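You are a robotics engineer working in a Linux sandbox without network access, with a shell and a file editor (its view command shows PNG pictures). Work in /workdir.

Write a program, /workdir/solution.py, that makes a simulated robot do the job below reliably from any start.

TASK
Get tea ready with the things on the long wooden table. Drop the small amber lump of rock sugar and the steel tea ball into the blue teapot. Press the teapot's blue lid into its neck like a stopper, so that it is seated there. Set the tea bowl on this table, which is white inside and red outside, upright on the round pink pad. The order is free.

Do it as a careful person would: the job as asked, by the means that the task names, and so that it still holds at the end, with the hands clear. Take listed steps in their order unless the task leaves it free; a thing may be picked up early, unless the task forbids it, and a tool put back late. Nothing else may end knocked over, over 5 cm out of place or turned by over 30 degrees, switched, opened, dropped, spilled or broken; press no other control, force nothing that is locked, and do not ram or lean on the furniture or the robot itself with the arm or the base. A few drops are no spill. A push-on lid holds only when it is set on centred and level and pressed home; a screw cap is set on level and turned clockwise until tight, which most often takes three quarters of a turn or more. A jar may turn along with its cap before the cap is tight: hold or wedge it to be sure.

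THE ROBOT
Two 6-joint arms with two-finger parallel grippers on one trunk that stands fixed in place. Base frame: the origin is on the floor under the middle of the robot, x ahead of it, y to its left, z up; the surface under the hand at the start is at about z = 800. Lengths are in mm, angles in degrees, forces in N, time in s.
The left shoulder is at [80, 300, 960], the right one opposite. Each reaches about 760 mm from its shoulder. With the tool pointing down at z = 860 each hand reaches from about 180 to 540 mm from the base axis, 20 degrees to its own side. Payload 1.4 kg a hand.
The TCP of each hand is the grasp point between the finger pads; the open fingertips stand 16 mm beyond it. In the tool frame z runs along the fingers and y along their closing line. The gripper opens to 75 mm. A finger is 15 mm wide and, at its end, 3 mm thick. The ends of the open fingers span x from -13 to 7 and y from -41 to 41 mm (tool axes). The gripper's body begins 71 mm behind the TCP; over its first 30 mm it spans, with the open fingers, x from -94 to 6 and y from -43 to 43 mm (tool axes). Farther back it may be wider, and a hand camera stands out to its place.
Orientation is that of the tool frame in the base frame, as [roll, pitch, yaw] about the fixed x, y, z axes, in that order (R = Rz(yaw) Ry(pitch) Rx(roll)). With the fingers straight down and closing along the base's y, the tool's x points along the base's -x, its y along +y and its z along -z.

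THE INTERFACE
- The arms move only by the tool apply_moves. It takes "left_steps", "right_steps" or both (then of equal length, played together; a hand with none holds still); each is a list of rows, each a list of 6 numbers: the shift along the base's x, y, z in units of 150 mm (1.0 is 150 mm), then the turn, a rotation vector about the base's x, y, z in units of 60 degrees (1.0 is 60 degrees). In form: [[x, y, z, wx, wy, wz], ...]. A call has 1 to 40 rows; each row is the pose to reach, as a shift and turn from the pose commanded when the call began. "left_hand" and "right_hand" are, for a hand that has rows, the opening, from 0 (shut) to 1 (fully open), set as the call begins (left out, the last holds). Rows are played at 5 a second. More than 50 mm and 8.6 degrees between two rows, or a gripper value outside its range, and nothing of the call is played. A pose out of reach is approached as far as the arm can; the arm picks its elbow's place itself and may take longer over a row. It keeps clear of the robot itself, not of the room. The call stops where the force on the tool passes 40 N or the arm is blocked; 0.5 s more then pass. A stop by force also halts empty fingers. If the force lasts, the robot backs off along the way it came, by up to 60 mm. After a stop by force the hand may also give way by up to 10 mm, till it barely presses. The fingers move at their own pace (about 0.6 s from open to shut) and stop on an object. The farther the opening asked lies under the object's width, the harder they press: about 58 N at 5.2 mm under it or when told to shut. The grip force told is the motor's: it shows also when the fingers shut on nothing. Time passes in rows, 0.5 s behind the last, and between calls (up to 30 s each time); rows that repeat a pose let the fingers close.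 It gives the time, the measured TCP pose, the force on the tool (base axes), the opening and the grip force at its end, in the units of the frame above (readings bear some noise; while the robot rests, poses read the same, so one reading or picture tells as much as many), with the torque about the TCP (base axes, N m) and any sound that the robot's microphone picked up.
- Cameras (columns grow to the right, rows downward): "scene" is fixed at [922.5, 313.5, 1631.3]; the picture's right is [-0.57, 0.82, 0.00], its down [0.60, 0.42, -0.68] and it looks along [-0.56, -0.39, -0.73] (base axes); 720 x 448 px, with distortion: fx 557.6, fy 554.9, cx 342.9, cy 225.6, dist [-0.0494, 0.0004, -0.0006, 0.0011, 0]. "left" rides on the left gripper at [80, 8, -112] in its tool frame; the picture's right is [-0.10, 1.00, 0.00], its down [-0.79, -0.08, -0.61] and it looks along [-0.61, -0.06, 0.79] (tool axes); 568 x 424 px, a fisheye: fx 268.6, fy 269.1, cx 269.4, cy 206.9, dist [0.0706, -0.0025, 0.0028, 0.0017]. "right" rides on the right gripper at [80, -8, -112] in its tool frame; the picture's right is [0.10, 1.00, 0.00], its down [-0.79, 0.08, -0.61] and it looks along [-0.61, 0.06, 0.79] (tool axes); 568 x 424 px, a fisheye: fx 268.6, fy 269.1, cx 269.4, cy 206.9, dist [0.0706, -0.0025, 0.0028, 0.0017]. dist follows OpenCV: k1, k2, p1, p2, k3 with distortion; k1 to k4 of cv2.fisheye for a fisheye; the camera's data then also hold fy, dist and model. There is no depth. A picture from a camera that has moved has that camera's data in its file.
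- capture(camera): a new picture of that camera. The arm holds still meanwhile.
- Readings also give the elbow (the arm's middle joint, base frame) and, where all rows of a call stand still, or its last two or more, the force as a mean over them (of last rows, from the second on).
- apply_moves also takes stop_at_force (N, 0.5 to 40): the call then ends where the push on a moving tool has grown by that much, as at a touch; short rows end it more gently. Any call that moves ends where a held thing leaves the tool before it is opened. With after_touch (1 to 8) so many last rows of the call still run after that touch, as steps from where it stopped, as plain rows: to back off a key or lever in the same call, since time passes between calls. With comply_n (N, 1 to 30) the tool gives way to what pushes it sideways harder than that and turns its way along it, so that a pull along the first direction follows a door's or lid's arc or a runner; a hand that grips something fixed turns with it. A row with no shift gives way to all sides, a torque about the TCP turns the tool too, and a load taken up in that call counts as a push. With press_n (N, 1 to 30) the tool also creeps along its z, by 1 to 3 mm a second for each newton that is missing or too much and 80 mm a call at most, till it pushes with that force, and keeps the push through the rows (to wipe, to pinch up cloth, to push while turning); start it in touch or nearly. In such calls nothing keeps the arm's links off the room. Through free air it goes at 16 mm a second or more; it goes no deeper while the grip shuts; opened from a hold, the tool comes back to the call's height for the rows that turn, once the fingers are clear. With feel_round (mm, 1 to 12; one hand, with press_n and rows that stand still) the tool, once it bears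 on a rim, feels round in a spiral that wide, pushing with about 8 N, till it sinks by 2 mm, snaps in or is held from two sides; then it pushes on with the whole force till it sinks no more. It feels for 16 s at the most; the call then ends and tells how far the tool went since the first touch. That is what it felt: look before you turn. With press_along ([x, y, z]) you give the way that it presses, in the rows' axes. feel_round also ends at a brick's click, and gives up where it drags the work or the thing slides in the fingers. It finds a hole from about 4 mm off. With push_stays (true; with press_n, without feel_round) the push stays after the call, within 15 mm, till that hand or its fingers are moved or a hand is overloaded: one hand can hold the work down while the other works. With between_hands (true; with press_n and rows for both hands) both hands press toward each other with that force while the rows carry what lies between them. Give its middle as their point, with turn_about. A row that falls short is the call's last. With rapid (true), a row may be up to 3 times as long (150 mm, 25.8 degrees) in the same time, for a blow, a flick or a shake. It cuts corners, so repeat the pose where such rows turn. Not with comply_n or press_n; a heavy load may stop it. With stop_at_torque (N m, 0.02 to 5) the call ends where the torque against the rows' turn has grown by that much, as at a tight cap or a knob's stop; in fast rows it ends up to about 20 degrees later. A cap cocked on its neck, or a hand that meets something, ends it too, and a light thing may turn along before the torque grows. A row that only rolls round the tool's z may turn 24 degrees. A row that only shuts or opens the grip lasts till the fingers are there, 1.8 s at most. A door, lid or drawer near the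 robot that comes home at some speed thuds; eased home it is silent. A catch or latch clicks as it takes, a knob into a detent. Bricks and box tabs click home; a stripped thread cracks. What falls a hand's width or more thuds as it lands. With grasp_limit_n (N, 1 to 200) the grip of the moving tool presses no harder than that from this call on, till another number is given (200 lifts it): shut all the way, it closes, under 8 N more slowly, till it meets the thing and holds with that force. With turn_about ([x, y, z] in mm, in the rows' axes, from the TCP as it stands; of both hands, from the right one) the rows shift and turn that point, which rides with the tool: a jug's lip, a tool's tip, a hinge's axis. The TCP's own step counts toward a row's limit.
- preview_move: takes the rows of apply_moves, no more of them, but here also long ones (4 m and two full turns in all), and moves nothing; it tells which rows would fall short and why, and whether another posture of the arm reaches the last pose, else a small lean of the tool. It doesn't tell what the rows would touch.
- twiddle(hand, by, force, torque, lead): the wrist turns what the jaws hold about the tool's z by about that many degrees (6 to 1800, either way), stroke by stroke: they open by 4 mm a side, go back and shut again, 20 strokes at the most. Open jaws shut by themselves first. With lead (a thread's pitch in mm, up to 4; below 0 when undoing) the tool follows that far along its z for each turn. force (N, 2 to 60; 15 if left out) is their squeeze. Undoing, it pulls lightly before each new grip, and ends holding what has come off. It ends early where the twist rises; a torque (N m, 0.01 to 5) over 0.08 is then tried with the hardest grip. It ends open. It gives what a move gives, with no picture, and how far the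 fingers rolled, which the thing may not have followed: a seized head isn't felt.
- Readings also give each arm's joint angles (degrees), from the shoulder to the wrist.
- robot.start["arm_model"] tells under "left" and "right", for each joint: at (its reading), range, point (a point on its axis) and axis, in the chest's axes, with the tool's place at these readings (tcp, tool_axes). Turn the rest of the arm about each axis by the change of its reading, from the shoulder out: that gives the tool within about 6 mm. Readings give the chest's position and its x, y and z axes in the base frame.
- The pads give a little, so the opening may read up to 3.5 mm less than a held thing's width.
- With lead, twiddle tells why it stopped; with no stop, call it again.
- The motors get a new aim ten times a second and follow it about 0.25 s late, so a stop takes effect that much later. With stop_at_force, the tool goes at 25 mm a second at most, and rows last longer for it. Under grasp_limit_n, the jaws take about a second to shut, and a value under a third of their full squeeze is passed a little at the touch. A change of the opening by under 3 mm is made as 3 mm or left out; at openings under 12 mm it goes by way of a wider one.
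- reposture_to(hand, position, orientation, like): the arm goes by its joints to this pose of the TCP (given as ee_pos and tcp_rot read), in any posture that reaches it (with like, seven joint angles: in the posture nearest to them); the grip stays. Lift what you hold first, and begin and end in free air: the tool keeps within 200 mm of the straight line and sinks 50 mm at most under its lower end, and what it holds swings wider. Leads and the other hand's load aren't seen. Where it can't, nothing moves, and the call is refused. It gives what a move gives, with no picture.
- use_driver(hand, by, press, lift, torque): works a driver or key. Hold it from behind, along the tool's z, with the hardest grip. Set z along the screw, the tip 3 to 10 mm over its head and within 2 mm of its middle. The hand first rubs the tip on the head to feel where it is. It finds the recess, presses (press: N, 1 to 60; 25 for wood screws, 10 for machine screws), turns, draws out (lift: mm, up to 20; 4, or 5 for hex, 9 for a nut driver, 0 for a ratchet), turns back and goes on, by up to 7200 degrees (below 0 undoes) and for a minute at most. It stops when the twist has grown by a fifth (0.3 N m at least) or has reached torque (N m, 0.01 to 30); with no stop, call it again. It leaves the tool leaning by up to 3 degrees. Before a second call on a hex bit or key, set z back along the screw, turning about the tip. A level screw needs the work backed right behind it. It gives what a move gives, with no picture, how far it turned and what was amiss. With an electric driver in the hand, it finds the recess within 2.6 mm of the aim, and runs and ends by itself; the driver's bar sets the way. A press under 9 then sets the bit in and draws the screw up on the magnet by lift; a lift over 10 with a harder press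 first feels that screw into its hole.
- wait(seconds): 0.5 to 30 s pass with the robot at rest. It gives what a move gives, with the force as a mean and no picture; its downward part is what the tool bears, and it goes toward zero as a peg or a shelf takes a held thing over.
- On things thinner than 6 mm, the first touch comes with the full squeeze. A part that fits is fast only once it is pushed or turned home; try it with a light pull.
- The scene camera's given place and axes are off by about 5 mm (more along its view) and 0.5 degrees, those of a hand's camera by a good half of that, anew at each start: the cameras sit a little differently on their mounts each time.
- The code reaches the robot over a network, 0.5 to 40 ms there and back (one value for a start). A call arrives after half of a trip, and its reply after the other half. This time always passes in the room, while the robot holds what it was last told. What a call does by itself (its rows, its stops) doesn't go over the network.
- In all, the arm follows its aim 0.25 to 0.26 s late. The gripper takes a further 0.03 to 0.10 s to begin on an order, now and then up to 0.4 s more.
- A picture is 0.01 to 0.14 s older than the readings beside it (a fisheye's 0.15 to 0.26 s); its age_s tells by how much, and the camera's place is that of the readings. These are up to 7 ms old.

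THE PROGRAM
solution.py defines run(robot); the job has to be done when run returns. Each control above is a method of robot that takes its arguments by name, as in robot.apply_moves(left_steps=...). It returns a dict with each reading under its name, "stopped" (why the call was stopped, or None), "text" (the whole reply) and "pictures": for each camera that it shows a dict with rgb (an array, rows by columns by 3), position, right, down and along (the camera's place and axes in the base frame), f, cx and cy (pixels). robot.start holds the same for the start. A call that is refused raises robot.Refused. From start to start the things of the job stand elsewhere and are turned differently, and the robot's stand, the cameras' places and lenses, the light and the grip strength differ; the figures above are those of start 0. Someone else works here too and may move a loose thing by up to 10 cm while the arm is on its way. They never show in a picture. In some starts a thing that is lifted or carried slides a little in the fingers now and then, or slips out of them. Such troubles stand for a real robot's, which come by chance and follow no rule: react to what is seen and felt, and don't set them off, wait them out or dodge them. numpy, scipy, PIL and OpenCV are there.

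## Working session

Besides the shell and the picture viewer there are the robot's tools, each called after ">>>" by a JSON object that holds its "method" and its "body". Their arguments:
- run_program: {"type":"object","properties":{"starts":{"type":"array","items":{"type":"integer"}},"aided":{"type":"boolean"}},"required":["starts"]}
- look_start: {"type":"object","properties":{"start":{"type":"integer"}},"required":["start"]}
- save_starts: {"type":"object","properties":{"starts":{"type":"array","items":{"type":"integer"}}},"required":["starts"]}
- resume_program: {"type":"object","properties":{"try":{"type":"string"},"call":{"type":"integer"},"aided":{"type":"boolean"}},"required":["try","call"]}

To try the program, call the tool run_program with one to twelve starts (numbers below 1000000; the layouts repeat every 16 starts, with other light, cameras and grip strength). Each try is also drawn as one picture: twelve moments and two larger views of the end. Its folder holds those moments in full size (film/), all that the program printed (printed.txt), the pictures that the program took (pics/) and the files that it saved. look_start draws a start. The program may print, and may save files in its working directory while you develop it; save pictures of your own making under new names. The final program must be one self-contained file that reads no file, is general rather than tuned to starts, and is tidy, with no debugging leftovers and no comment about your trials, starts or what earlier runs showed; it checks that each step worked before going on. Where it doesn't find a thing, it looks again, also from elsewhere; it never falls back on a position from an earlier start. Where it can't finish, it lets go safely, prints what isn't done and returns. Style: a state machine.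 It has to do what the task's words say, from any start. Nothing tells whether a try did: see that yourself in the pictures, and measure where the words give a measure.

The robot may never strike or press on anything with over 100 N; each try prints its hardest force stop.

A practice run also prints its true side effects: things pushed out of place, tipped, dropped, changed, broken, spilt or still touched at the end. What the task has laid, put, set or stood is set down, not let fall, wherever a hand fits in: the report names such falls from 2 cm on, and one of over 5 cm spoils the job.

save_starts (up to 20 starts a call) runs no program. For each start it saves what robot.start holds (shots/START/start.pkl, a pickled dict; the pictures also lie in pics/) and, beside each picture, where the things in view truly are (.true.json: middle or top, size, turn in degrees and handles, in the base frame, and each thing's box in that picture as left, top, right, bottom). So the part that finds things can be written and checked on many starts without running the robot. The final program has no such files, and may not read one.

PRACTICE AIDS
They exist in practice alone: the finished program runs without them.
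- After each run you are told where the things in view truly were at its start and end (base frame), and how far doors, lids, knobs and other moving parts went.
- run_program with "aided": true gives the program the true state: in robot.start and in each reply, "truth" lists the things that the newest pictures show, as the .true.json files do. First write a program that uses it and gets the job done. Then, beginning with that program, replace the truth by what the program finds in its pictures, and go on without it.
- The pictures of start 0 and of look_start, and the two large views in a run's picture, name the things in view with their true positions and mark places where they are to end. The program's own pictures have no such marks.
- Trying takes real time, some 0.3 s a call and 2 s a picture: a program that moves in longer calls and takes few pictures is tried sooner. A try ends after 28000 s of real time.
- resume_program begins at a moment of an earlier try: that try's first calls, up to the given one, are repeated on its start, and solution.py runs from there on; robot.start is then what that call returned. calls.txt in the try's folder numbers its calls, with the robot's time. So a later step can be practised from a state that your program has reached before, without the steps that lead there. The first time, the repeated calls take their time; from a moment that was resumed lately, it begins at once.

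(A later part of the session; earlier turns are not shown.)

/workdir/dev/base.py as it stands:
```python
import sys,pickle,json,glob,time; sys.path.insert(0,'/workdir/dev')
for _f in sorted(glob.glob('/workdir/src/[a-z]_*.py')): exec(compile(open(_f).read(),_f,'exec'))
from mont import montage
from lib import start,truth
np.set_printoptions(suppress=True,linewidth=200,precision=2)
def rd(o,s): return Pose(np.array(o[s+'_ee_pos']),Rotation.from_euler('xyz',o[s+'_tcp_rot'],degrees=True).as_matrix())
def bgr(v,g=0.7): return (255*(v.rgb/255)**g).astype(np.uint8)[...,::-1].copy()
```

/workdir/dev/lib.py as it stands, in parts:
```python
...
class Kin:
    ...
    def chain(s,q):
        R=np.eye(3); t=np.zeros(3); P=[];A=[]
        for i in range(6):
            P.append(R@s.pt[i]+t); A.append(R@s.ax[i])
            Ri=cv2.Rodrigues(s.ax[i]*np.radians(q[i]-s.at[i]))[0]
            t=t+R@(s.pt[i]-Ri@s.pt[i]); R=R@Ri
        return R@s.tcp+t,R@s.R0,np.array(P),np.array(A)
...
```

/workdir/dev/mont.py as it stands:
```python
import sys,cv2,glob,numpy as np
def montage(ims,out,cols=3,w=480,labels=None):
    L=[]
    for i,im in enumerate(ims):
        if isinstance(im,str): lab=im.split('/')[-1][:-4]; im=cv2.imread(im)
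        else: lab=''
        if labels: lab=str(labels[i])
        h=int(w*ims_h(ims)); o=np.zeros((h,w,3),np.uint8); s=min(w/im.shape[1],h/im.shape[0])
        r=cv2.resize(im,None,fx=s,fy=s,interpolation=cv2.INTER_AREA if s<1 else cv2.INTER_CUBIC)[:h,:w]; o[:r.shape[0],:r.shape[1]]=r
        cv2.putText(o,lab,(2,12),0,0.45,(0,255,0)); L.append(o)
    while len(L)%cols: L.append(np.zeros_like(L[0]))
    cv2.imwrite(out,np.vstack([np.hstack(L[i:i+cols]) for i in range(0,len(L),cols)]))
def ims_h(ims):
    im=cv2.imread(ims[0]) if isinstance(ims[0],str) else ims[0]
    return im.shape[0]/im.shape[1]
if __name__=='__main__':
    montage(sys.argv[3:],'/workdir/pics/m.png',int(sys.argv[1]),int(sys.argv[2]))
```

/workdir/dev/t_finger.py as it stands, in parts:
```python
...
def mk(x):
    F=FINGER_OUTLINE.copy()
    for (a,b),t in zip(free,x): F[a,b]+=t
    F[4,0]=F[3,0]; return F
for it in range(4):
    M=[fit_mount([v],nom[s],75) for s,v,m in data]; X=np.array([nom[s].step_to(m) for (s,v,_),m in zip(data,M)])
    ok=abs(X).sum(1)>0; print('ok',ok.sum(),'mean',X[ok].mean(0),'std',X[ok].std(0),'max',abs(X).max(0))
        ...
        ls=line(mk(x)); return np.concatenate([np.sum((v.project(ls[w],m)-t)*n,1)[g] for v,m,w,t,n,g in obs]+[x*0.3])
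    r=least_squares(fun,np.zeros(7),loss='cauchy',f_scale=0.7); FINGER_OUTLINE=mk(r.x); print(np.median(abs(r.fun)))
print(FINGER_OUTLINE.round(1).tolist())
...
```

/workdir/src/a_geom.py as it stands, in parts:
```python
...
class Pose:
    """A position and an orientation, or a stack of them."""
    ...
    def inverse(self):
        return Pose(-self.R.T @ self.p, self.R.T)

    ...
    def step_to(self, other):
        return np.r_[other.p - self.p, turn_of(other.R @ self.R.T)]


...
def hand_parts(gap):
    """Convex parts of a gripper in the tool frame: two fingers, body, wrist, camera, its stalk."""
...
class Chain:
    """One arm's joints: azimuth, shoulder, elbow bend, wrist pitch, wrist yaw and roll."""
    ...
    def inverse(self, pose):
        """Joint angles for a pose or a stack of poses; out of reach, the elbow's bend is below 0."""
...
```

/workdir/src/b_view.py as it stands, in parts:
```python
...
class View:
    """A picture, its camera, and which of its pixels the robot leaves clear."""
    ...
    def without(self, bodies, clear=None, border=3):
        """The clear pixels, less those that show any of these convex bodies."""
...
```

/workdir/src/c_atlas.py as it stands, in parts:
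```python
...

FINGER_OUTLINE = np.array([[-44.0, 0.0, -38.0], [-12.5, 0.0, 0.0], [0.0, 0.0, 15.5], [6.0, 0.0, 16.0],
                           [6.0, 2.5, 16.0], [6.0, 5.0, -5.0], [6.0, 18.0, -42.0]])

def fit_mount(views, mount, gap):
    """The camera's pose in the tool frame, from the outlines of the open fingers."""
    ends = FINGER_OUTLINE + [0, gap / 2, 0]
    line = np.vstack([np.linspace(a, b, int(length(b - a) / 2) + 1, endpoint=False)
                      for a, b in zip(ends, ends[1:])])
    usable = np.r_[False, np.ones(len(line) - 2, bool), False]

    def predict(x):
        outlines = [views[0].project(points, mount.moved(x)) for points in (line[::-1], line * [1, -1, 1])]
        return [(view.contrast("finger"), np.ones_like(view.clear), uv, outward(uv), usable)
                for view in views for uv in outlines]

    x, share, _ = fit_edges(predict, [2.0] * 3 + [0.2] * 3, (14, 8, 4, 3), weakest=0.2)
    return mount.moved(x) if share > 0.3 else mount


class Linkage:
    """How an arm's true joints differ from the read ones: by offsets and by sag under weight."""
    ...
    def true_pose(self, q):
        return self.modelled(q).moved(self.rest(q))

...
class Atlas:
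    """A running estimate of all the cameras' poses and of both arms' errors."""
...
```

View /workdir/pics/m.png

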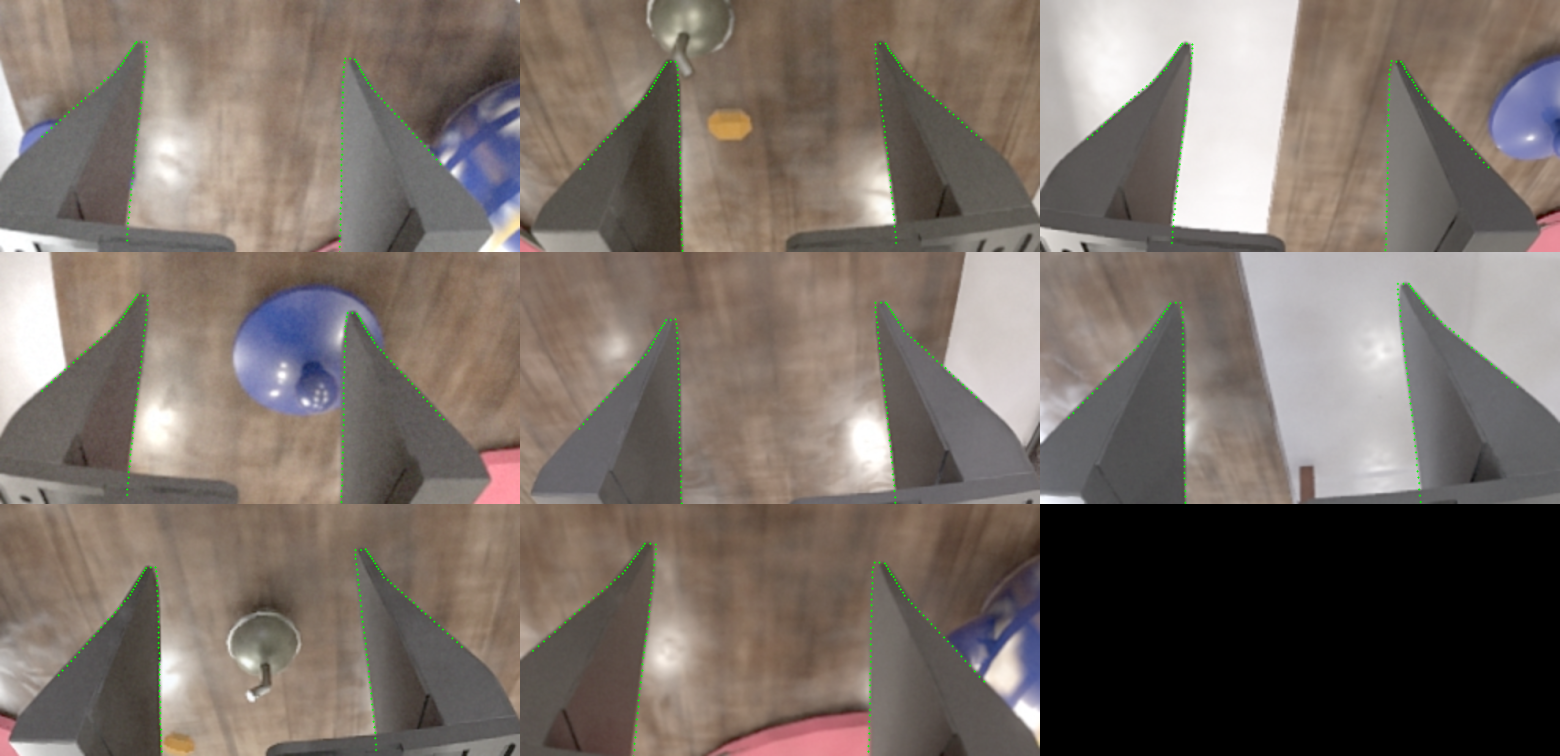

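```bash
cd /workdir/src; python3 - <<'E'
s=open('../dev/t_finger.py').read()
s=s.replace("F[4,0]=F[3,0]; return F","F[4,0]=F[3,0]; F[:4,1]+=x[7]; F[0,1]+=x[8]; F[5:,0]+=x[9]; F[5,2]+=x[10]; return F").replace("np.zeros(7)","np.zeros(11)").replace("range(4):\n    M","range(6):\n    M")
open('../dev/t_finger.py','w').write(s)
E
python3 ../dev/t_finger.py | tail -5
cat > ../dev/t_atlas.py <<'E'
exec(open('/workdir/dev/base.py').read())
run=sys.argv[1]; L=pickle.load(open(f'/workdir/runs/{run}/log.pkl','rb')); st=L[0][2]
ref={i:c for i,s,c0,c,r in pickle.load(open(f'/workdir/runs/{run}/ba.pkl','rb'))[1]}
items=[]
for i,(n,k,o) in enumerate(L):
    if 'left_ee_pos' in o: last=o
    if n=='capture': items.append((i,k['camera'],View(o['pictures'][k['camera']]),last))
ch={s:Chain(st,s) for s in SIDES}; link={}
for s in SIDES:
    v=View(st['pictures'][s]); m0=rd(st,s).inverse()@v.given; vs=[v]+[v for i,c,v,l in items if c==s][:3]
    m=fit_mount(vs,m0,75); print(s,m0.step_to(m),[m.step_to(fit_mount([v],m0,75))[:3] for v in vs]); link[s]=Linkage(ch[s],m)
at=Atlas(items[0][2],[link[s] for s in SIDES]); out={}
for i,c,v,l in items:
    if c=='scene': continue
    q=ch[c].inverse(rd(l,c)); v.pose=link[c].mount; v.clear=v.without(hand_parts(l[c+'_finger_gap'])[:4])
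    pred=link[c].true_pose(q)@link[c].mount; t=time.time(); n=at.add(v,link[c],q); out[i]=v
    print(i,c,n,'%.1fs'%(time.time()-t),'innov',pred.step_to(v.pose).round(1),'rest',link[c].anchor[1].round(1),Pose(ref[i].pos,ref[i].R).step_to(v.pose).round(1) if i in ref else '')
print(at.scene.given.step_to(at.scene.pose),[link[s].errors for s in SIDES])
for v in out.values(): v.maps={}
pickle.dump({i:(v.pose.p,v.pose.R,v.clear) for i,v in out.items()},open(f'/workdir/runs/{run}/poses.pkl','wb'))
E

```

```text
ok 152 mean [ 0.56  0.46 -1.55 -0.11  0.04  0.04] std [2.31 1.58 2.72 0.13 0.09 0.14] max [6.81 5.27 8.54 0.37 0.25 0.35]
0.7608436059997001
ok 152 mean [ 0.57  0.47 -1.5  -0.11  0.02  0.04] std [2.34 1.6  2.74 0.14 0.08 0.19] max [6.97 5.27 8.4  0.44 0.23 0.42]
0.7777231428776559
[[-82.0, 9.4, -38.0], [-21.0, 1.3, 0.0], [-7.0, 1.3, 15.5], [4.2, 1.3, 16.0], [4.2, 3.6, 16.0], [1.7, 10.0, -6.8], [1.7, 24.7, -42.0]]
```

```bash
cd /workdir/src; python3 - <<'E'
import re
s=open('c_atlas.py').read()
a=s.index('FINGER_OUTLINE = '); b=s.index('def fit_mount')
s=s[:a]+'''FINGER_OUTLINE = np.array([[-42.5, -0.2, -38.0], [-14.0, -0.2, 0.0], [1.0, -0.2, 15.5], [4.8, -0.2, 16.0],
                           [4.8, 3.0, 16.0], [6.0, 4.9, -5.0], [6.0, 18.7, -42.0]])


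'''+s[b:]
open('c_atlas.py','w').write(s)
E
cd ../dev; python3 t_atlas.py 002_start0; python3 t_atlas.py 003_start0 | cut -c1-140
```

```text
left [-2.64  2.19 -1.21 -0.16 -0.02 -0.02] [array([ 0.11,  0.05, -0.16]), array([ 0.12,  0.04, -0.03]), array([-0.03,  0.12, -0.5 ]), array([-0.16,  0.24,  0.25])]
right [-0.89  1.3  -4.96 -0.38  0.12  0.28] [array([-0.03, -0.14,  0.91]), array([-0.15, -0.2 ,  1.31]), array([-0.09, -0.15,  0.81]), array([0.47, 0.26, 0.75])]
6 left 156 0.3s innov [-0.6 -1.5  0.4  0.8  0.   1.6] rest [-0.  0.  0.  0. -0.  0.] [ 6.9  4.2 -2.1 -0.1  0.  -0. ]
9 left 145 0.3s innov [-0.2 -0.7  0.3  0.2  0.1  0.1] rest [-0.1 -0.1  0.1  0.1  0.   0.1] [ 6.2  4.2 -1.6 -0.1 -0.  -0. ]
12 left 390 0.5s innov [ 1.1  0.4 -1.   0.2 -0.1 -0. ] rest [ 0.5 -0.  -0.4  0.1 -0.   0.1] [ 6.5  4.9 -2.1 -0.   0.1 -0. ]
15 left 497 0.6s innov [-1.1 -0.4 -0.9  0.3  0.3 -0.1] rest [-0.9 -0.  -1.3  0.3  0.1 -0. ] [ 6.9  5.  -1.9 -0.   0.1 -0.1]
18 left 626 0.7s innov [-0.8 -0.1 -0.3  0.1 -0.  -0.1] rest [-1.1  0.2 -1.2  0.2 -0.  -0.1] [ 6.4  4.5 -1.7 -0.   0.1 -0. ]
21 left 584 0.6s innov [-0.4 -1.3 -1.6  0.3  0.  -0.3] rest [-1.3 -1.5 -1.2  0.3  0.1 -0.3] [ 7.5  5.7 -2.3 -0.  -0.  -0. ]
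24 left 392 0.5s innov [ 0.   0.4 -1.7  0.   0.1 -0.1] rest [ 0.   0.4 -1.5  0.   0.  -0.1] [ 6.7  4.6 -2.3 -0.  -0.1 -0. ]
27 left 741 0.7s innov [-0.3 -0.4 -0.4  0.4 -0.1  0.1] rest [-0.   0.6 -0.9  0.3 -0.1  0.1] [ 7.4  4.6 -2.6 -0.  -0.1  0. ]
30 left 626 0.6s innov [-0.4  0.8 -0.8  0.3  0.1 -0. ] rest [ 0.4  1.2 -1.1  0.3  0.   0. ] [ 7.4  3.8 -1.9  0.   0.   0. ]
33 left 357 0.5s innov [ 0.1 -0.9 -0.2  0.3 -0.1 -0.2] rest [ 0.  -0.8  0.5  0.2 -0.1 -0.2] [ 8.4  5.9 -1.8 -0.1  0.1 -0. ]
36 left 177 0.3s innov [ 0.2 -0.4 -0.3 -0.1  0.1  0.1] rest [ 0.2 -0.7 -0.  -0.1  0.   0.1] [ 6.1  3.5 -2.5 -0.1 -0.1  0.1]
39 left 495 0.8s innov [-0.3 -2.7  0.4 -0.3 -0.2 -0.5] rest [-0.4 -2.4  0.5 -0.2 -0.1 -0.5] [ 5.5  3.1 -1.6 -0.  -0.1  0.1]
42 left 307 0.4s innov [ 0.9  1.8 -0.5  0.1  0.   0.2] rest [ 0.5  0.3 -0.2 -0.  -0.  -0.2] 
45 left 568 0.6s innov [ 0.1 -1.1  1.  -0.5 -0.1 -0.1] rest [ 0.5 -2.   1.  -0.5 -0.1 -0.1] [ 6.2  2.6 -2.6 -0.1 -0.   0. ]
48 right 411 0.8s innov [ 0.9 -3.9  2.2  0.3  2.5  0.7] rest [ 0.6 -0.1  0.2  0.   0.1  0. ] [ 3.5  6.  -1.9 -0.   0.  -0.2]
51 right 425 0.5s innov [ 0.4 -2.   0.8 -0.2  0.  -0.1] rest [ 0.7 -0.9  0.3 -0.1  0.  -0. ] [ 2.4  4.8 -1.5 -0.  -0.1 -0.3]
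54 right 505 0.7s innov [ 0.2 -0.6  0.2 -0.1  0.  -0.1] rest [ 0.3 -0.6  0.1 -0.1  0.  -0. ] [ 2.2  4.4 -1.6 -0.  -0.  -0.3]
57 right 669 1.1s innov [-1.  -1.1 -1.1 -0.5  0.2  0.3] rest [-0.7 -1.  -1.3 -0.4  0.1  0.2] [ 2.5  4.1 -1.4 -0.  -0.  -0.3]
60 right 619 0.6s innov [ 1.3 -1.2 -1.  -0.2 -0.   0.2] rest [ 0.3 -0.8 -1.5 -0.3 -0.1  0.2] [ 3.   3.2 -1.  -0.   0.  -0.3]
63 right 521 0.7s innov [-0.1 -1.2 -0.7 -0.2  0.   0.2] rest [-0.3 -1.  -1.2 -0.2 -0.   0.3] [ 1.3  2.5 -0.5 -0.  -0.  -0.3]
66 right 546 0.8s innov [-1.4  1.1 -0.8 -0.4  0.   0.6] rest [-1.2  1.4 -0.6 -0.4  0.   0.5] [ 3.3  2.9 -1.3  0.   0.  -0.2]
69 right 769 0.7s innov [-0.1 -0.5 -0.4 -0.1 -0.1 -0.4] rest [ 0.3 -1.1 -0.3 -0.1 -0.1 -0.3] [ 3.3  3.6 -1.5 -0.   0.  -0.3]
72 right 357 0.4s innov [-0.1  0.8 -0.4  0.2 -0.1  0. ] rest [-0.2  1.2 -0.1  0.2 -0.1  0. ] [ 2.4  3.4 -1.3  0.1  0.  -0.2]
75 right 509 0.6s innov [-0.6  2.1  0.9  0.1  0.   0.2] rest [-0.3  2.5  0.5  0.1  0.   0.2] [ 2.8  2.9 -1.4  0.  -0.  -0.2]
78 right 344 0.4s innov [ 0.8  2.1  1.7  0.1 -0.3  0.2] rest [ 1.   2.4  1.9  0.1 -0.2  0.2] [ 1.5  2.9 -0.8  0.   0.  -0.3]
81 right 142 0.3s innov [ 1.4 -1.6  1.3 -0.1 -0.3 -0.1] rest [ 1.3 -0.3  1.7 -0.1 -0.2  0. ] 
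84 right 169 0.3s innov [ 0.7 -0.4  0.6  0.2 -0.3  0. ] rest [ 0.7 -0.3  1.   0.2 -0.2 -0. ] [-1.2  2.6 -1.6  0.1 -0.1 -0.4]
87 right 730 0.7s innov [-1.   1.8  0.1  0.2 -0.2  0.1] rest [-0.1  2.5  0.2  0.2 -0.1  0.1] [ 0.9  3.1 -1.5  0.  -0.  -0.3]
[-0.68 -4.95  2.5   0.24 -0.33 -0.35] [array([-0.61, -0.4 ,  0.06,  0.3 , -1.17, -1.69,  0.03,  0.05,  0.17,  0.01, -0.75, -0.26, -0.42]), array([-0.89,  0.42, -0.49,  2.61, -0.53, -1.76,  0.03, -0.02,  0.29, -0.02,  0.8 ,  0.57, -1.76])]
left [-2.39  2.15 -1.81 -0.09 -0.02 -0.08] [array([-0.14,  0.09,  0.43]), array([-0.14,  0.27, -0.13]), array([-0.06, -0.03,  0.33]), array(
right [-1.06  1.07 -4.44 -0.29  0.12  0.14] [array([0.14, 0.08, 0.39]), array([0.26, 0.08, 0.07]), array([-0.34, -0.02,  2.09]), array([-0.1
35 left 118 0.3s innov [-2.1 -2.8  0.8  0.9  0.2  1.6] rest [-0. -0. -0.  0. -0.  0.] [ 0.9  0.9  0.2 -0.   0.2 -0.1]
37 left 131 0.2s innov [ 0.  -0.3 -0.2 -0.   0.1 -0.4] rest [-0.5 -0.3 -0.1 -0.   0.  -0.2] [ 0.5  1.3 -0.  -0.1  0.1 -0.2]
39 left 176 0.3s innov [0.  0.1 0.2 0.1 0.  0.1] rest [-0.1 -0.  -0.1  0.1  0.  -0. ] [ 0.3  1.4  0.2 -0.   0.1  0. ]
41 left 290 0.4s innov [-0.6  0.4 -0.2  0.  -0.1  0.1] rest [ 0.4  0.6 -0.2  0.1  0.   0.1] [-0.1 -0.   0.4  0.1  0.1 -0. ]
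43 left 427 0.4s innov [-0.4 -0.1  0.5  0.2 -0.1  0.1] rest [ 0.4  0.6  0.2  0.2 -0.1  0.1] [-0.6  0.4  1.  -0.   0.1 -0.1]
45 left 407 0.4s innov [-0.1 -0.1 -0.3  0.1  0.  -0. ] rest [ 0.3  0.5 -0.4  0.2 -0.1  0.1] [-1.   0.5  0.9 -0.1  0.1 -0.1]
47 left 545 0.5s innov [ 0.  -1.7 -0.7  0.2 -0.1 -0.3] rest [-0.7 -1.2 -0.3  0.2 -0.  -0.3] [ 0.1  0.5  0.  -0.   0.  -0.1]
49 left 663 0.5s innov [ 0.7  1.4 -0.4  0.4  0.2  0.1] rest [-0.   0.7 -0.6  0.3  0.1  0. ] [ 0.2  0.9  0.2 -0.   0.  -0.1]
51 left 704 0.5s innov [-0.4  0.2 -1.3  0.2  0.1 -0.1] rest [-0.5  0.1 -1.4  0.3  0.  -0.1] [ 0.4  1.   0.4 -0.   0.1 -0.2]
53 left 874 0.7s innov [-1.  -2.7  0.5  0.1 -0.  -0.3] rest [-1.3 -2.1  0.   0.3 -0.1 -0.3] [ 0.6  0.3  0.2 -0.   0.1 -0.1]
55 left 934 0.8s innov [ 0.2 -0.3  0.  -0.1  0.  -0.1] rest [-0.3 -1.3  0.1 -0.   0.  -0.2] [ 0.9  1.  -0.5 -0.1  0.  -0.1]
59 right 438 0.8s innov [-0.8 -4.6  3.4  0.9  2.5  0.5] rest [ 0.5 -0.2  0.1  0.   0.1 -0. ] [-3.4  1.   0.2 -0.1  0.  -0.3]
61 right 337 0.4s innov [ 0.  -0.4 -1.  -0.1  0.1 -0. ] rest [ 0.2 -0.4 -0.6 -0.1  0.  -0. ] [-3.8  0.6 -0.   0.   0.  -0.3]
63 right 206 0.4s innov [ 0.2  0.6 -0.8  0.2 -0.1  0.2] rest [ 0.2  0.6 -0.6  0.1 -0.   0.1] [-4.2  0.1  0.   0.1 -0.  -0.3]
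65 right 334 0.4s innov [ 0.  -1.2 -0.2 -0.1 -0.1 -0.2] rest [ 0.6 -0.7 -0.5 -0.1 -0.1 -0.1] [-4.2  0.6  0.3 -0.   0.  -0.4]
67 right 254 0.5s innov [ 0.7 -3.4 -0.4 -0.4 -0.1 -0.1] rest [ 1.  -1.7 -1.3 -0.4 -0.1 -0.1] [-4.5 -1.1  0.   0.1  0.1 -0.5]
69 right 206 0.3s innov [-0.9 -1.9 -0.5 -0.3  0.1  0. ] rest [ 0.3 -2.3 -1.9 -0.5 -0.   0. ] [-5.1 -1.9  0.1  0.3  0.1 -0.5]
71 right 327 0.4s innov [-1.   1.6  0.7 -0.1  0.1  0.4] rest [-1.4  0.  -0.5 -0.3  0.1  0.3] [-5.2 -1.5 -0.5  0.2 -0.  -0.6]
73 right 204 0.3s innov [-0.6  1.1 -0.5 -0.4 -0.   0.3] rest [-1.1  1.  -1.  -0.4 -0.1  0.3] [-5.  -1.6  0.7 -0.   0.  -0.4]
75 right 305 0.5s innov [-0.1  0.4 -0.3  0.  -0.1  0.1] rest [-1.2  1.3 -0.8 -0.3 -0.1  0.4] 
77 right 422 0.5s innov [ 0.  -0.1 -0.7  0.1 -0.  -0. ] rest [-0.9  1.  -1.1 -0.2 -0.1  0.3] 
81 left 556 0.6s innov [-0.2 -1.5  0.4  0.2  0.2 -0.1] rest [-0.3 -1.1  0.5  0.2  0.2 -0.1] [-3.1 -0.7  0.4 -0.1  0.  -0.4]
84 left 792 0.8s innov [-0.4 -0.1 -0.5  0.  -0.1 -0.1] rest [-0.4 -1.2  0.3  0.2  0.1 -0.2] [-3.2 -0.7  0.2 -0.1  0.  -0.5]
87 left 1049 0.9s innov [ 0.4  0.4  0.1 -0.   0.   0.1] rest [-0.1 -0.6  0.3  0.2  0.1 -0.1] [-3.2 -0.5  0.3 -0.1  0.  -0.4]
88 right 501 0.5s innov [-0.1 -0.4 -0.1  0.  -0.   0. ] rest [-0.9  0.7 -1.  -0.2 -0.1  0.3] 
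[-1.67 -4.55  0.03  0.13 -0.25 -0.4 ] [array([-0.77, -0.52,  0.29,  0.13, -1.2 , -1.67,  0.02,  0.06,  0.34, -0.02, -0.72, -0.03, -0.6 ]), a
```

```bash
cd /workdir; ls; ls src dev runs
```

```text
crop.py
dev
pics
runs
shots
solution.py
src
start0
dev:
ba.py
base.py
colstat.py
ex1.py
ex2.py
fitarm.py
head.py
lib.py
mont.py
ortho.py
prof.py
reach.py
t_atlas.py
t_finger.py
t_kin.py
tips.py

runs:
002_start0
003_start0

src:
a_geom.py
b_view.py
c_atlas.py
```

```bash
cd /workdir; cat src/a_geom.py src/b_view.py
```

```text
"""Get tea ready: sugar and tea ball into the teapot, lid pressed home, bowl onto the pad.

The arms' readings are off by degrees, so each hand picture is matched to the wood grain of the
table, which gives the hand's true pose.  Things are found by their outlines, poses are chosen for
reach and clearance, and a state machine does and checks one step after the other.
Lengths are in mm, angles in degrees, forces in N.
"""
import itertools
from dataclasses import dataclass, field

import cv2
import numpy as np
from scipy.spatial.transform import Rotation

TABLE = 800.0
SIDES = ("left", "right")
UP = np.array([0.0, 0.0, 1.0])
DOWN = np.diag([-1.0, 1.0, -1.0])
FULL_GAP = 75.0


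class Setback(Exception):
    """A step did not go as planned; the state machine looks again and tries anew."""


# ---------------------------------------------------------------------------------------------
# Geometry
# ---------------------------------------------------------------------------------------------

def turn(vector):
    """Rotation matrices for rotation vectors."""
    return Rotation.from_rotvec(np.array(vector, float), degrees=True).as_matrix()


def turn_of(matrix):
    """Rotation vectors for rotation matrices."""
    return Rotation.from_matrix(matrix).as_rotvec(degrees=True)


def about(axis, angles):
    """Rotation matrices about the x (0), y (1) or z (2) axis."""
    return turn(np.multiply.outer(angles, np.eye(3)[axis]))


def length(v):
    return np.linalg.norm(v, axis=-1)


def unit(v):
    return v / (length(v)[..., None] + 1e-12)


def angle_between(a, b):
    return np.degrees(np.arccos(np.clip(np.sum(unit(a) * unit(b), -1), -1, 1)))


def ramp(x, low, high):
    return np.clip((x - low) / (high - low), 0, 1)


def circle(count):
    """Unit vectors round the z axis."""
    a = np.arange(count) * 2 * np.pi / count
    return np.stack([np.cos(a), np.sin(a), 0 * a], -1)


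def box(xs, ys, zs):
    return np.array(list(itertools.product(xs, ys, zs)), float)


def filled(corners):
    """The corners of a convex body, and points on the lines between them."""
    between = [a + t * (b - a) for a, b in itertools.combinations(corners, 2) for t in (.25, .5, .75)]
    return np.unique(np.round(np.vstack([corners, between]), 1), axis=0)


@dataclass
class Pose:
    """A position and an orientation, or a stack of them."""
    p: np.ndarray
    R: np.ndarray

    def __matmul__(self, other):
        return Pose(self.p + self.R @ other.p, self.R @ other.R)

    def __getitem__(self, index):
        return Pose(self.p[index], self.R[index])

    def inverse(self):
        return Pose(-self.R.T @ self.p, self.R.T)

    def place(self, points):
        """Points of this frame in the outer frame."""
        points = np.asarray(points, float)
        if points.ndim == 1:
            return self.p + self.R @ points
        return self.p[..., None, :] + points @ np.swapaxes(self.R, -1, -2)

    def shifted(self, shift):
        return Pose(self.p + shift, self.R)

    def moved(self, step):
        """The pose after a shift (step[:3]) and a turn about its own point (step[3:])."""
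        return Pose(self.p + step[:3], turn(step[3:]) @ self.R)

    def step_to(self, other):
        return np.r_[other.p - self.p, turn_of(other.R @ self.R.T)]


def standing_at(xy):
    return Pose(np.array([xy[0], xy[1], TABLE]), np.eye(3))


def hand_parts(gap):
    """Convex parts of a gripper in the tool frame: two fingers, body, wrist, camera, its stalk."""
    half = gap / 2
    finger = np.array([[6.5, half, 16], [0, half, 16], [6.5, half + 3, 16], [0, half + 3, 16],
                       [6.5, half, -60], [-62, half, -60], [6.5, half + 25, -60], [-62, half + 25, -60]])
    wide = max(half + 25, 45)
    return [filled(part) for part in (
        finger, finger * [1, -1, 1], box((-94, 7), (-wide, wide), (-58, -101)),
        np.vstack([box((-78, -10), (-34, 34), (-101,)), box((-125, -5), (-60, 60), (-140, -265))]),
        box((64, 100), (-26, 26), (-100, -140)),
        np.vstack([box((-15,), (-12, 12), (-115, -160)), box((75,), (-18, 18), (-115, -150))]))]


# ---------------------------------------------------------------------------------------------
# Kinematics
# ---------------------------------------------------------------------------------------------

class Chain:
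    """One arm's joints: azimuth, shoulder, elbow bend, wrist pitch, wrist yaw and roll."""

    LOW = np.array([-140.0, -80.0, 0.0, -88.0, -88.0, -118.0])
    HIGH = np.array([140.0, 118.0, 161.0, 88.0, 88.0, 118.0])
    MASSES = (1.4, 1.0, 0.8, 0.7)

    def __init__(self, start, side):
        model = start["arm_model"][side]
        points = np.array(model["point"]) + start["chest position"]
        tcp = np.array(model["tcp"]) + start["chest position"]
        tool = np.array(model["tool_axes"])
        root, shoulder, _, elbow, pitch, yaw, roll = points
        wrist = roll + tool[2] * ((yaw - roll) @ tool[2])
        self.root = np.array([root[0], root[1], shoulder[2]])
        self.offset = length((shoulder - root)[:2])
        self.links = (length(elbow - shoulder), length(pitch - elbow), length(wrist - pitch))
        self.tcp = tool @ (tcp - wrist)

    def skeleton(self, q):
        """The tool's pose, and a point on each joint's axis, and those axes."""
        swing = about(2, q[0])
        frames = [swing @ about(1, a) for a in np.cumsum(q[1:4])]
        points = [self.root, self.root + swing[:, 0] * self.offset]
        for frame, link in zip(frames, self.links):
            points.append(points[-1] + frame[:, 2] * link)
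        R = frames[2] @ about(0, q[4]) @ about(2, q[5])
        axes = [UP] + [swing[:, 1]] * 3 + [frames[2][:, 0], R[:, 2]]
        return Pose(points[-1] + R @ self.tcp, R), np.array(points + points[-1:]), np.array(axes)

    def forward(self, q):
        return self.skeleton(q)[0]

    def inverse(self, pose):
        """Joint angles for a pose or a stack of poses; out of reach, the elbow's bend is below 0."""
        wrist = pose.p - pose.R @ self.tcp - self.root
        azimuth = np.degrees(np.arctan2(wrist[..., 1], wrist[..., 0]))
        local = about(2, -azimuth) @ pose.R
        z = local[..., 2]
        pitch = np.degrees(np.arctan2(z[..., 0], z[..., 2])) % 360
        yaw = -np.degrees(np.arcsin(np.clip(z[..., 1], -1, 1)))
        rest = about(0, -yaw) @ about(1, -pitch) @ local
        roll = np.degrees(np.arctan2(rest[..., 1, 0], rest[..., 0, 0]))
        upper, fore, last = self.links
        out = length(wrist[..., :2]) - self.offset - last * np.sin(np.radians(pitch))
        high = wrist[..., 2] - last * np.cos(np.radians(pitch))
        cosine = (out ** 2 + high ** 2 - upper ** 2 - fore ** 2) / (2 * upper * fore)
        bend = np.arccos(np.clip(cosine, -1, 1))
        shoulder = np.degrees(np.arctan2(out, high)
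                              - np.arctan2(fore * np.sin(bend), upper + fore * np.cos(bend)))
        bend = np.degrees(bend) - 100 * np.maximum(cosine - 1, 0)
        return np.stack([azimuth, shoulder, bend, pitch - shoulder - bend, yaw, roll], -1)

    def slack(self, q):
        """How far the joints are from their ends; a straight elbow counts as such an end."""
        room = np.minimum(q - self.LOW, self.HIGH - q)
        room[..., 2] = np.minimum((q[..., 2] - 8) / 2.5, self.HIGH[2] - q[..., 2])
        return room.min(-1)

    def weight_torques(self, q):
        """About what the arm's own weight puts on each joint, in N m."""
        tool, points, axes = self.skeleton(q)
        centres = (points[1:3].mean(0), points[2:4].mean(0), points[4], tool.place([-35, 0, -90]))
        torques = np.zeros(6)
        for last, mass, centre in zip((1, 2, 4, 5), self.MASSES, centres):
            lever = np.cross(centre - points[:last + 1], -UP)
            torques[:last + 1] += 9.81e-3 * mass * np.sum(lever * axes[:last + 1], -1)
        return torques


# ---------------------------------------------------------------------------------------------
# Pictures
# ---------------------------------------------------------------------------------------------

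def sample(image, uv):
    """The image's values at pixel positions; 0 outside it."""
    flat = np.asarray(uv, np.float32).reshape(-1, 2)
    count = len(flat)
    padded = np.resize(flat, (count // 1024 + 1, 1024, 2)) if count else np.zeros((1, 1, 2), np.float32)
    return cv2.remap(image, padded, None, cv2.INTER_LINEAR).ravel()[:count].reshape(uv.shape[:-1])


class View:
    """A picture, its camera, and which of its pixels the robot leaves clear."""

    def __init__(self, picture):
        self.rgb = np.asarray(picture["rgb"], np.float32)
        axes = np.array([picture["right"], picture["down"], picture["along"]], float).T
        self.given = Pose(np.array(picture["position"], float), turn(turn_of(axes)))
        self.pose = self.given
        self.focal = np.array([picture["f"], picture.get("fy", picture["f"])])
        self.centre = np.array([picture["cx"], picture["cy"]])
        self.dist = np.array(picture.get("dist", np.zeros(5)), float)
        self.fisheye = picture.get("model") == "fisheye"
        self.clear = np.zeros(self.rgb.shape[:2], np.float32)
        self.clear[2:-2, 2:-2] = 1
        if self.fisheye:
            rows, columns = np.indices(self.clear.shape)
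            self.clear[np.hypot(columns - self.centre[0], rows - self.centre[1]) > 1.13 * self.focal[0]] = 0
        self.maps = {}

    def project(self, points, pose=None):
        pose = pose or self.pose
        x, y, z = np.moveaxis((points - pose.p) @ pose.R, -1, 0)
        k = self.dist
        if self.fisheye:
            r = np.hypot(x, y) + 1e-9
            angle = np.minimum(np.arctan2(r, z), 1.45)
            s = angle * angle
            gain = angle * (1 + s * (k[0] + s * (k[1] + s * (k[2] + s * k[3])))) / r
            u, v = x * gain, y * gain
        else:
            z = np.maximum(z, 0.6 * np.hypot(x, y) + 1e-6)
            x, y = x / z, y / z
            s = x * x + y * y
            gain = 1 + s * (k[0] + s * (k[1] + s * k[4]))
            u = x * gain + 2 * k[2] * x * y + k[3] * (s + 2 * x * x)
            v = y * gain + 2 * k[3] * x * y + k[2] * (s + 2 * y * y)
        return np.stack([u, v], -1) * self.focal + self.centre

    def pixel_size(self, points):
        """The width of a pixel at these points."""
        return length(points - self.pose.p) / self.focal[0]

    def without(self, bodies, clear=None, border=3):
        """The clear pixels, less those that show any of these convex bodies."""
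        clear = (self.clear if clear is None else clear).copy()
        for points in bodies:
            if ((points - self.pose.p) @ self.pose.R[:, 2]).max() > 0:
                hull = cv2.convexHull(np.round(self.project(points)).astype(np.int32))
                cv2.fillConvexPoly(clear, hull, 0)
                cv2.polylines(clear, [hull], True, 0, 2 * border + 1)
        return clear

    def logs(self):
        """Logarithms of red over green, blue over green, and of the brightness."""
        if "logs" not in self.maps:
            r, g, b = np.moveaxis(np.log(cv2.GaussianBlur(self.rgb, (0, 0), 1.1) + 4), -1, 0)
            self.maps["logs"] = (r - g, b - g, (r + g + b) / 3)
        return self.maps["logs"]

    def likeness(self, colour):
        """How much each pixel looks like the colour; a step of 1 is a full edge."""
        if colour not in self.maps:
            red, blue, light = self.logs()
            self.maps[colour] = np.float32({
                "blue": lambda: ramp(blue - red, -0.03, 0.3),
                "pink": lambda: ramp(red, 0.38, 0.55) * ramp(blue, -0.2, -0.05),
                "amber": lambda: ramp(-blue, 0.35, 0.6) * ramp(red, 0.12, 0.25) * ramp(-red, -0.75, -0.6),
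                "white": lambda: (light - np.abs(red) - np.abs(blue)) / 0.6,
                "steel": lambda: -(red + 0.6 * blue) / 0.14,
                "finger": lambda: -(red - blue) / 0.25 - light / 0.8,
            }[colour]())
        return self.maps[colour]

    def contrast(self, colour):
        """A linear mix of the channels that falls by about 1 from the colour to the table."""
        if (colour,) not in self.maps:
            mix = {"blue": (-1 / 60, 0, 1 / 60), "pink": (1 / 80, -1 / 80, 0), "white": (0, 0, 1 / 80),
                   "amber": (1 / 90, 1 / 90, -1 / 45)}.get(colour)
            self.maps[colour,] = (self.likeness(colour) if mix is None else
                                  cv2.GaussianBlur(self.rgb @ np.float32(mix), (0, 0), 0.7))
        return self.maps[colour,]


def outward(uv):
    """Outward normals of closed outlines whose points run against the clock, seen from the camera."""
    tangent = unit(np.roll(uv, -1, -2) - np.roll(uv, 1, -2))
    return np.stack([-tangent[..., 1], tangent[..., 0]], -1)


def find_edges(image, clear, uv, normals, reach):
    """For each point, the offset along its normal to where the image falls most, and that fall."""
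    offsets = np.arange(-reach - 1.5, reach + 1.51, 0.5)
    line = uv[:, None] + normals[:, None] * offsets[:, None]
    profile, free = sample(image, line), sample(clear, line) > 0.99
    fall = (profile[:, :-4] - profile[:, 4:]) * (free[:, :-4] & free[:, 4:])
    offsets = offsets[2:-2]
    best = np.argmax((fall * (1 - 0.4 * (offsets / (reach + 1)) ** 2))[:, 1:-1], 1) + 1
    rows = np.arange(len(uv))
    before, peak, after = fall[rows, best - 1], fall[rows, best], fall[rows, best + 1]
    fine = np.clip(0.25 * (before - after) / np.minimum(before - 2 * peak + after, -1e-6), -0.5, 0.5)
    return offsets[best] + fine, peak * (peak >= np.maximum(before, after))


def fit_edges(predict, spread, reaches, weakest=0.1):
    """Fit a model's parameters, which start at 0 with this spread, to edges in pictures.

    predict(x) lists (image, clear, points, normals, usable) for each outline.  Returns the
    parameters, the share of the usable points that lie on an edge, and how many were usable.
    """
    spread = np.array(spread, float)
    x = np.zeros(len(spread))
    for reach in reaches:
        outlines = predict(x)
        uv, normals = (np.vstack([o[i] for o in outlines]) for i in (2, 3))
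        usable = np.concatenate([o[4] & (sample(o[1], o[2]) > 0.99) for o in outlines])
        offset, fall = np.hstack([find_edges(*o[:4], reach) for o in outlines])
        slopes = np.stack([np.sum((np.vstack([o[2] for o in predict(x + d)]) - uv) * normals, -1)
                           for d in 0.02 * np.diag(spread)], -1) / 0.02
        trust = usable * ramp(fall, weakest / 2, weakest * 2) / 0.8 ** 2
        step = np.zeros(len(x))
        for scale in np.geomspace(reach, max(0.5, reach / 6), 6):
            weight = trust / (1 + ((offset - slopes @ step) / scale) ** 2)
            step = np.linalg.solve((slopes.T * weight) @ slopes + np.eye(len(x)),
                                   (slopes.T * weight) @ offset - x / spread)
        x = x + step * spread
    on_edge = usable & (fall > weakest) & (np.abs(offset - slopes @ step) < 1.5)
    return x, on_edge.sum() / max(usable.sum(), 1), int(usable.sum())
```

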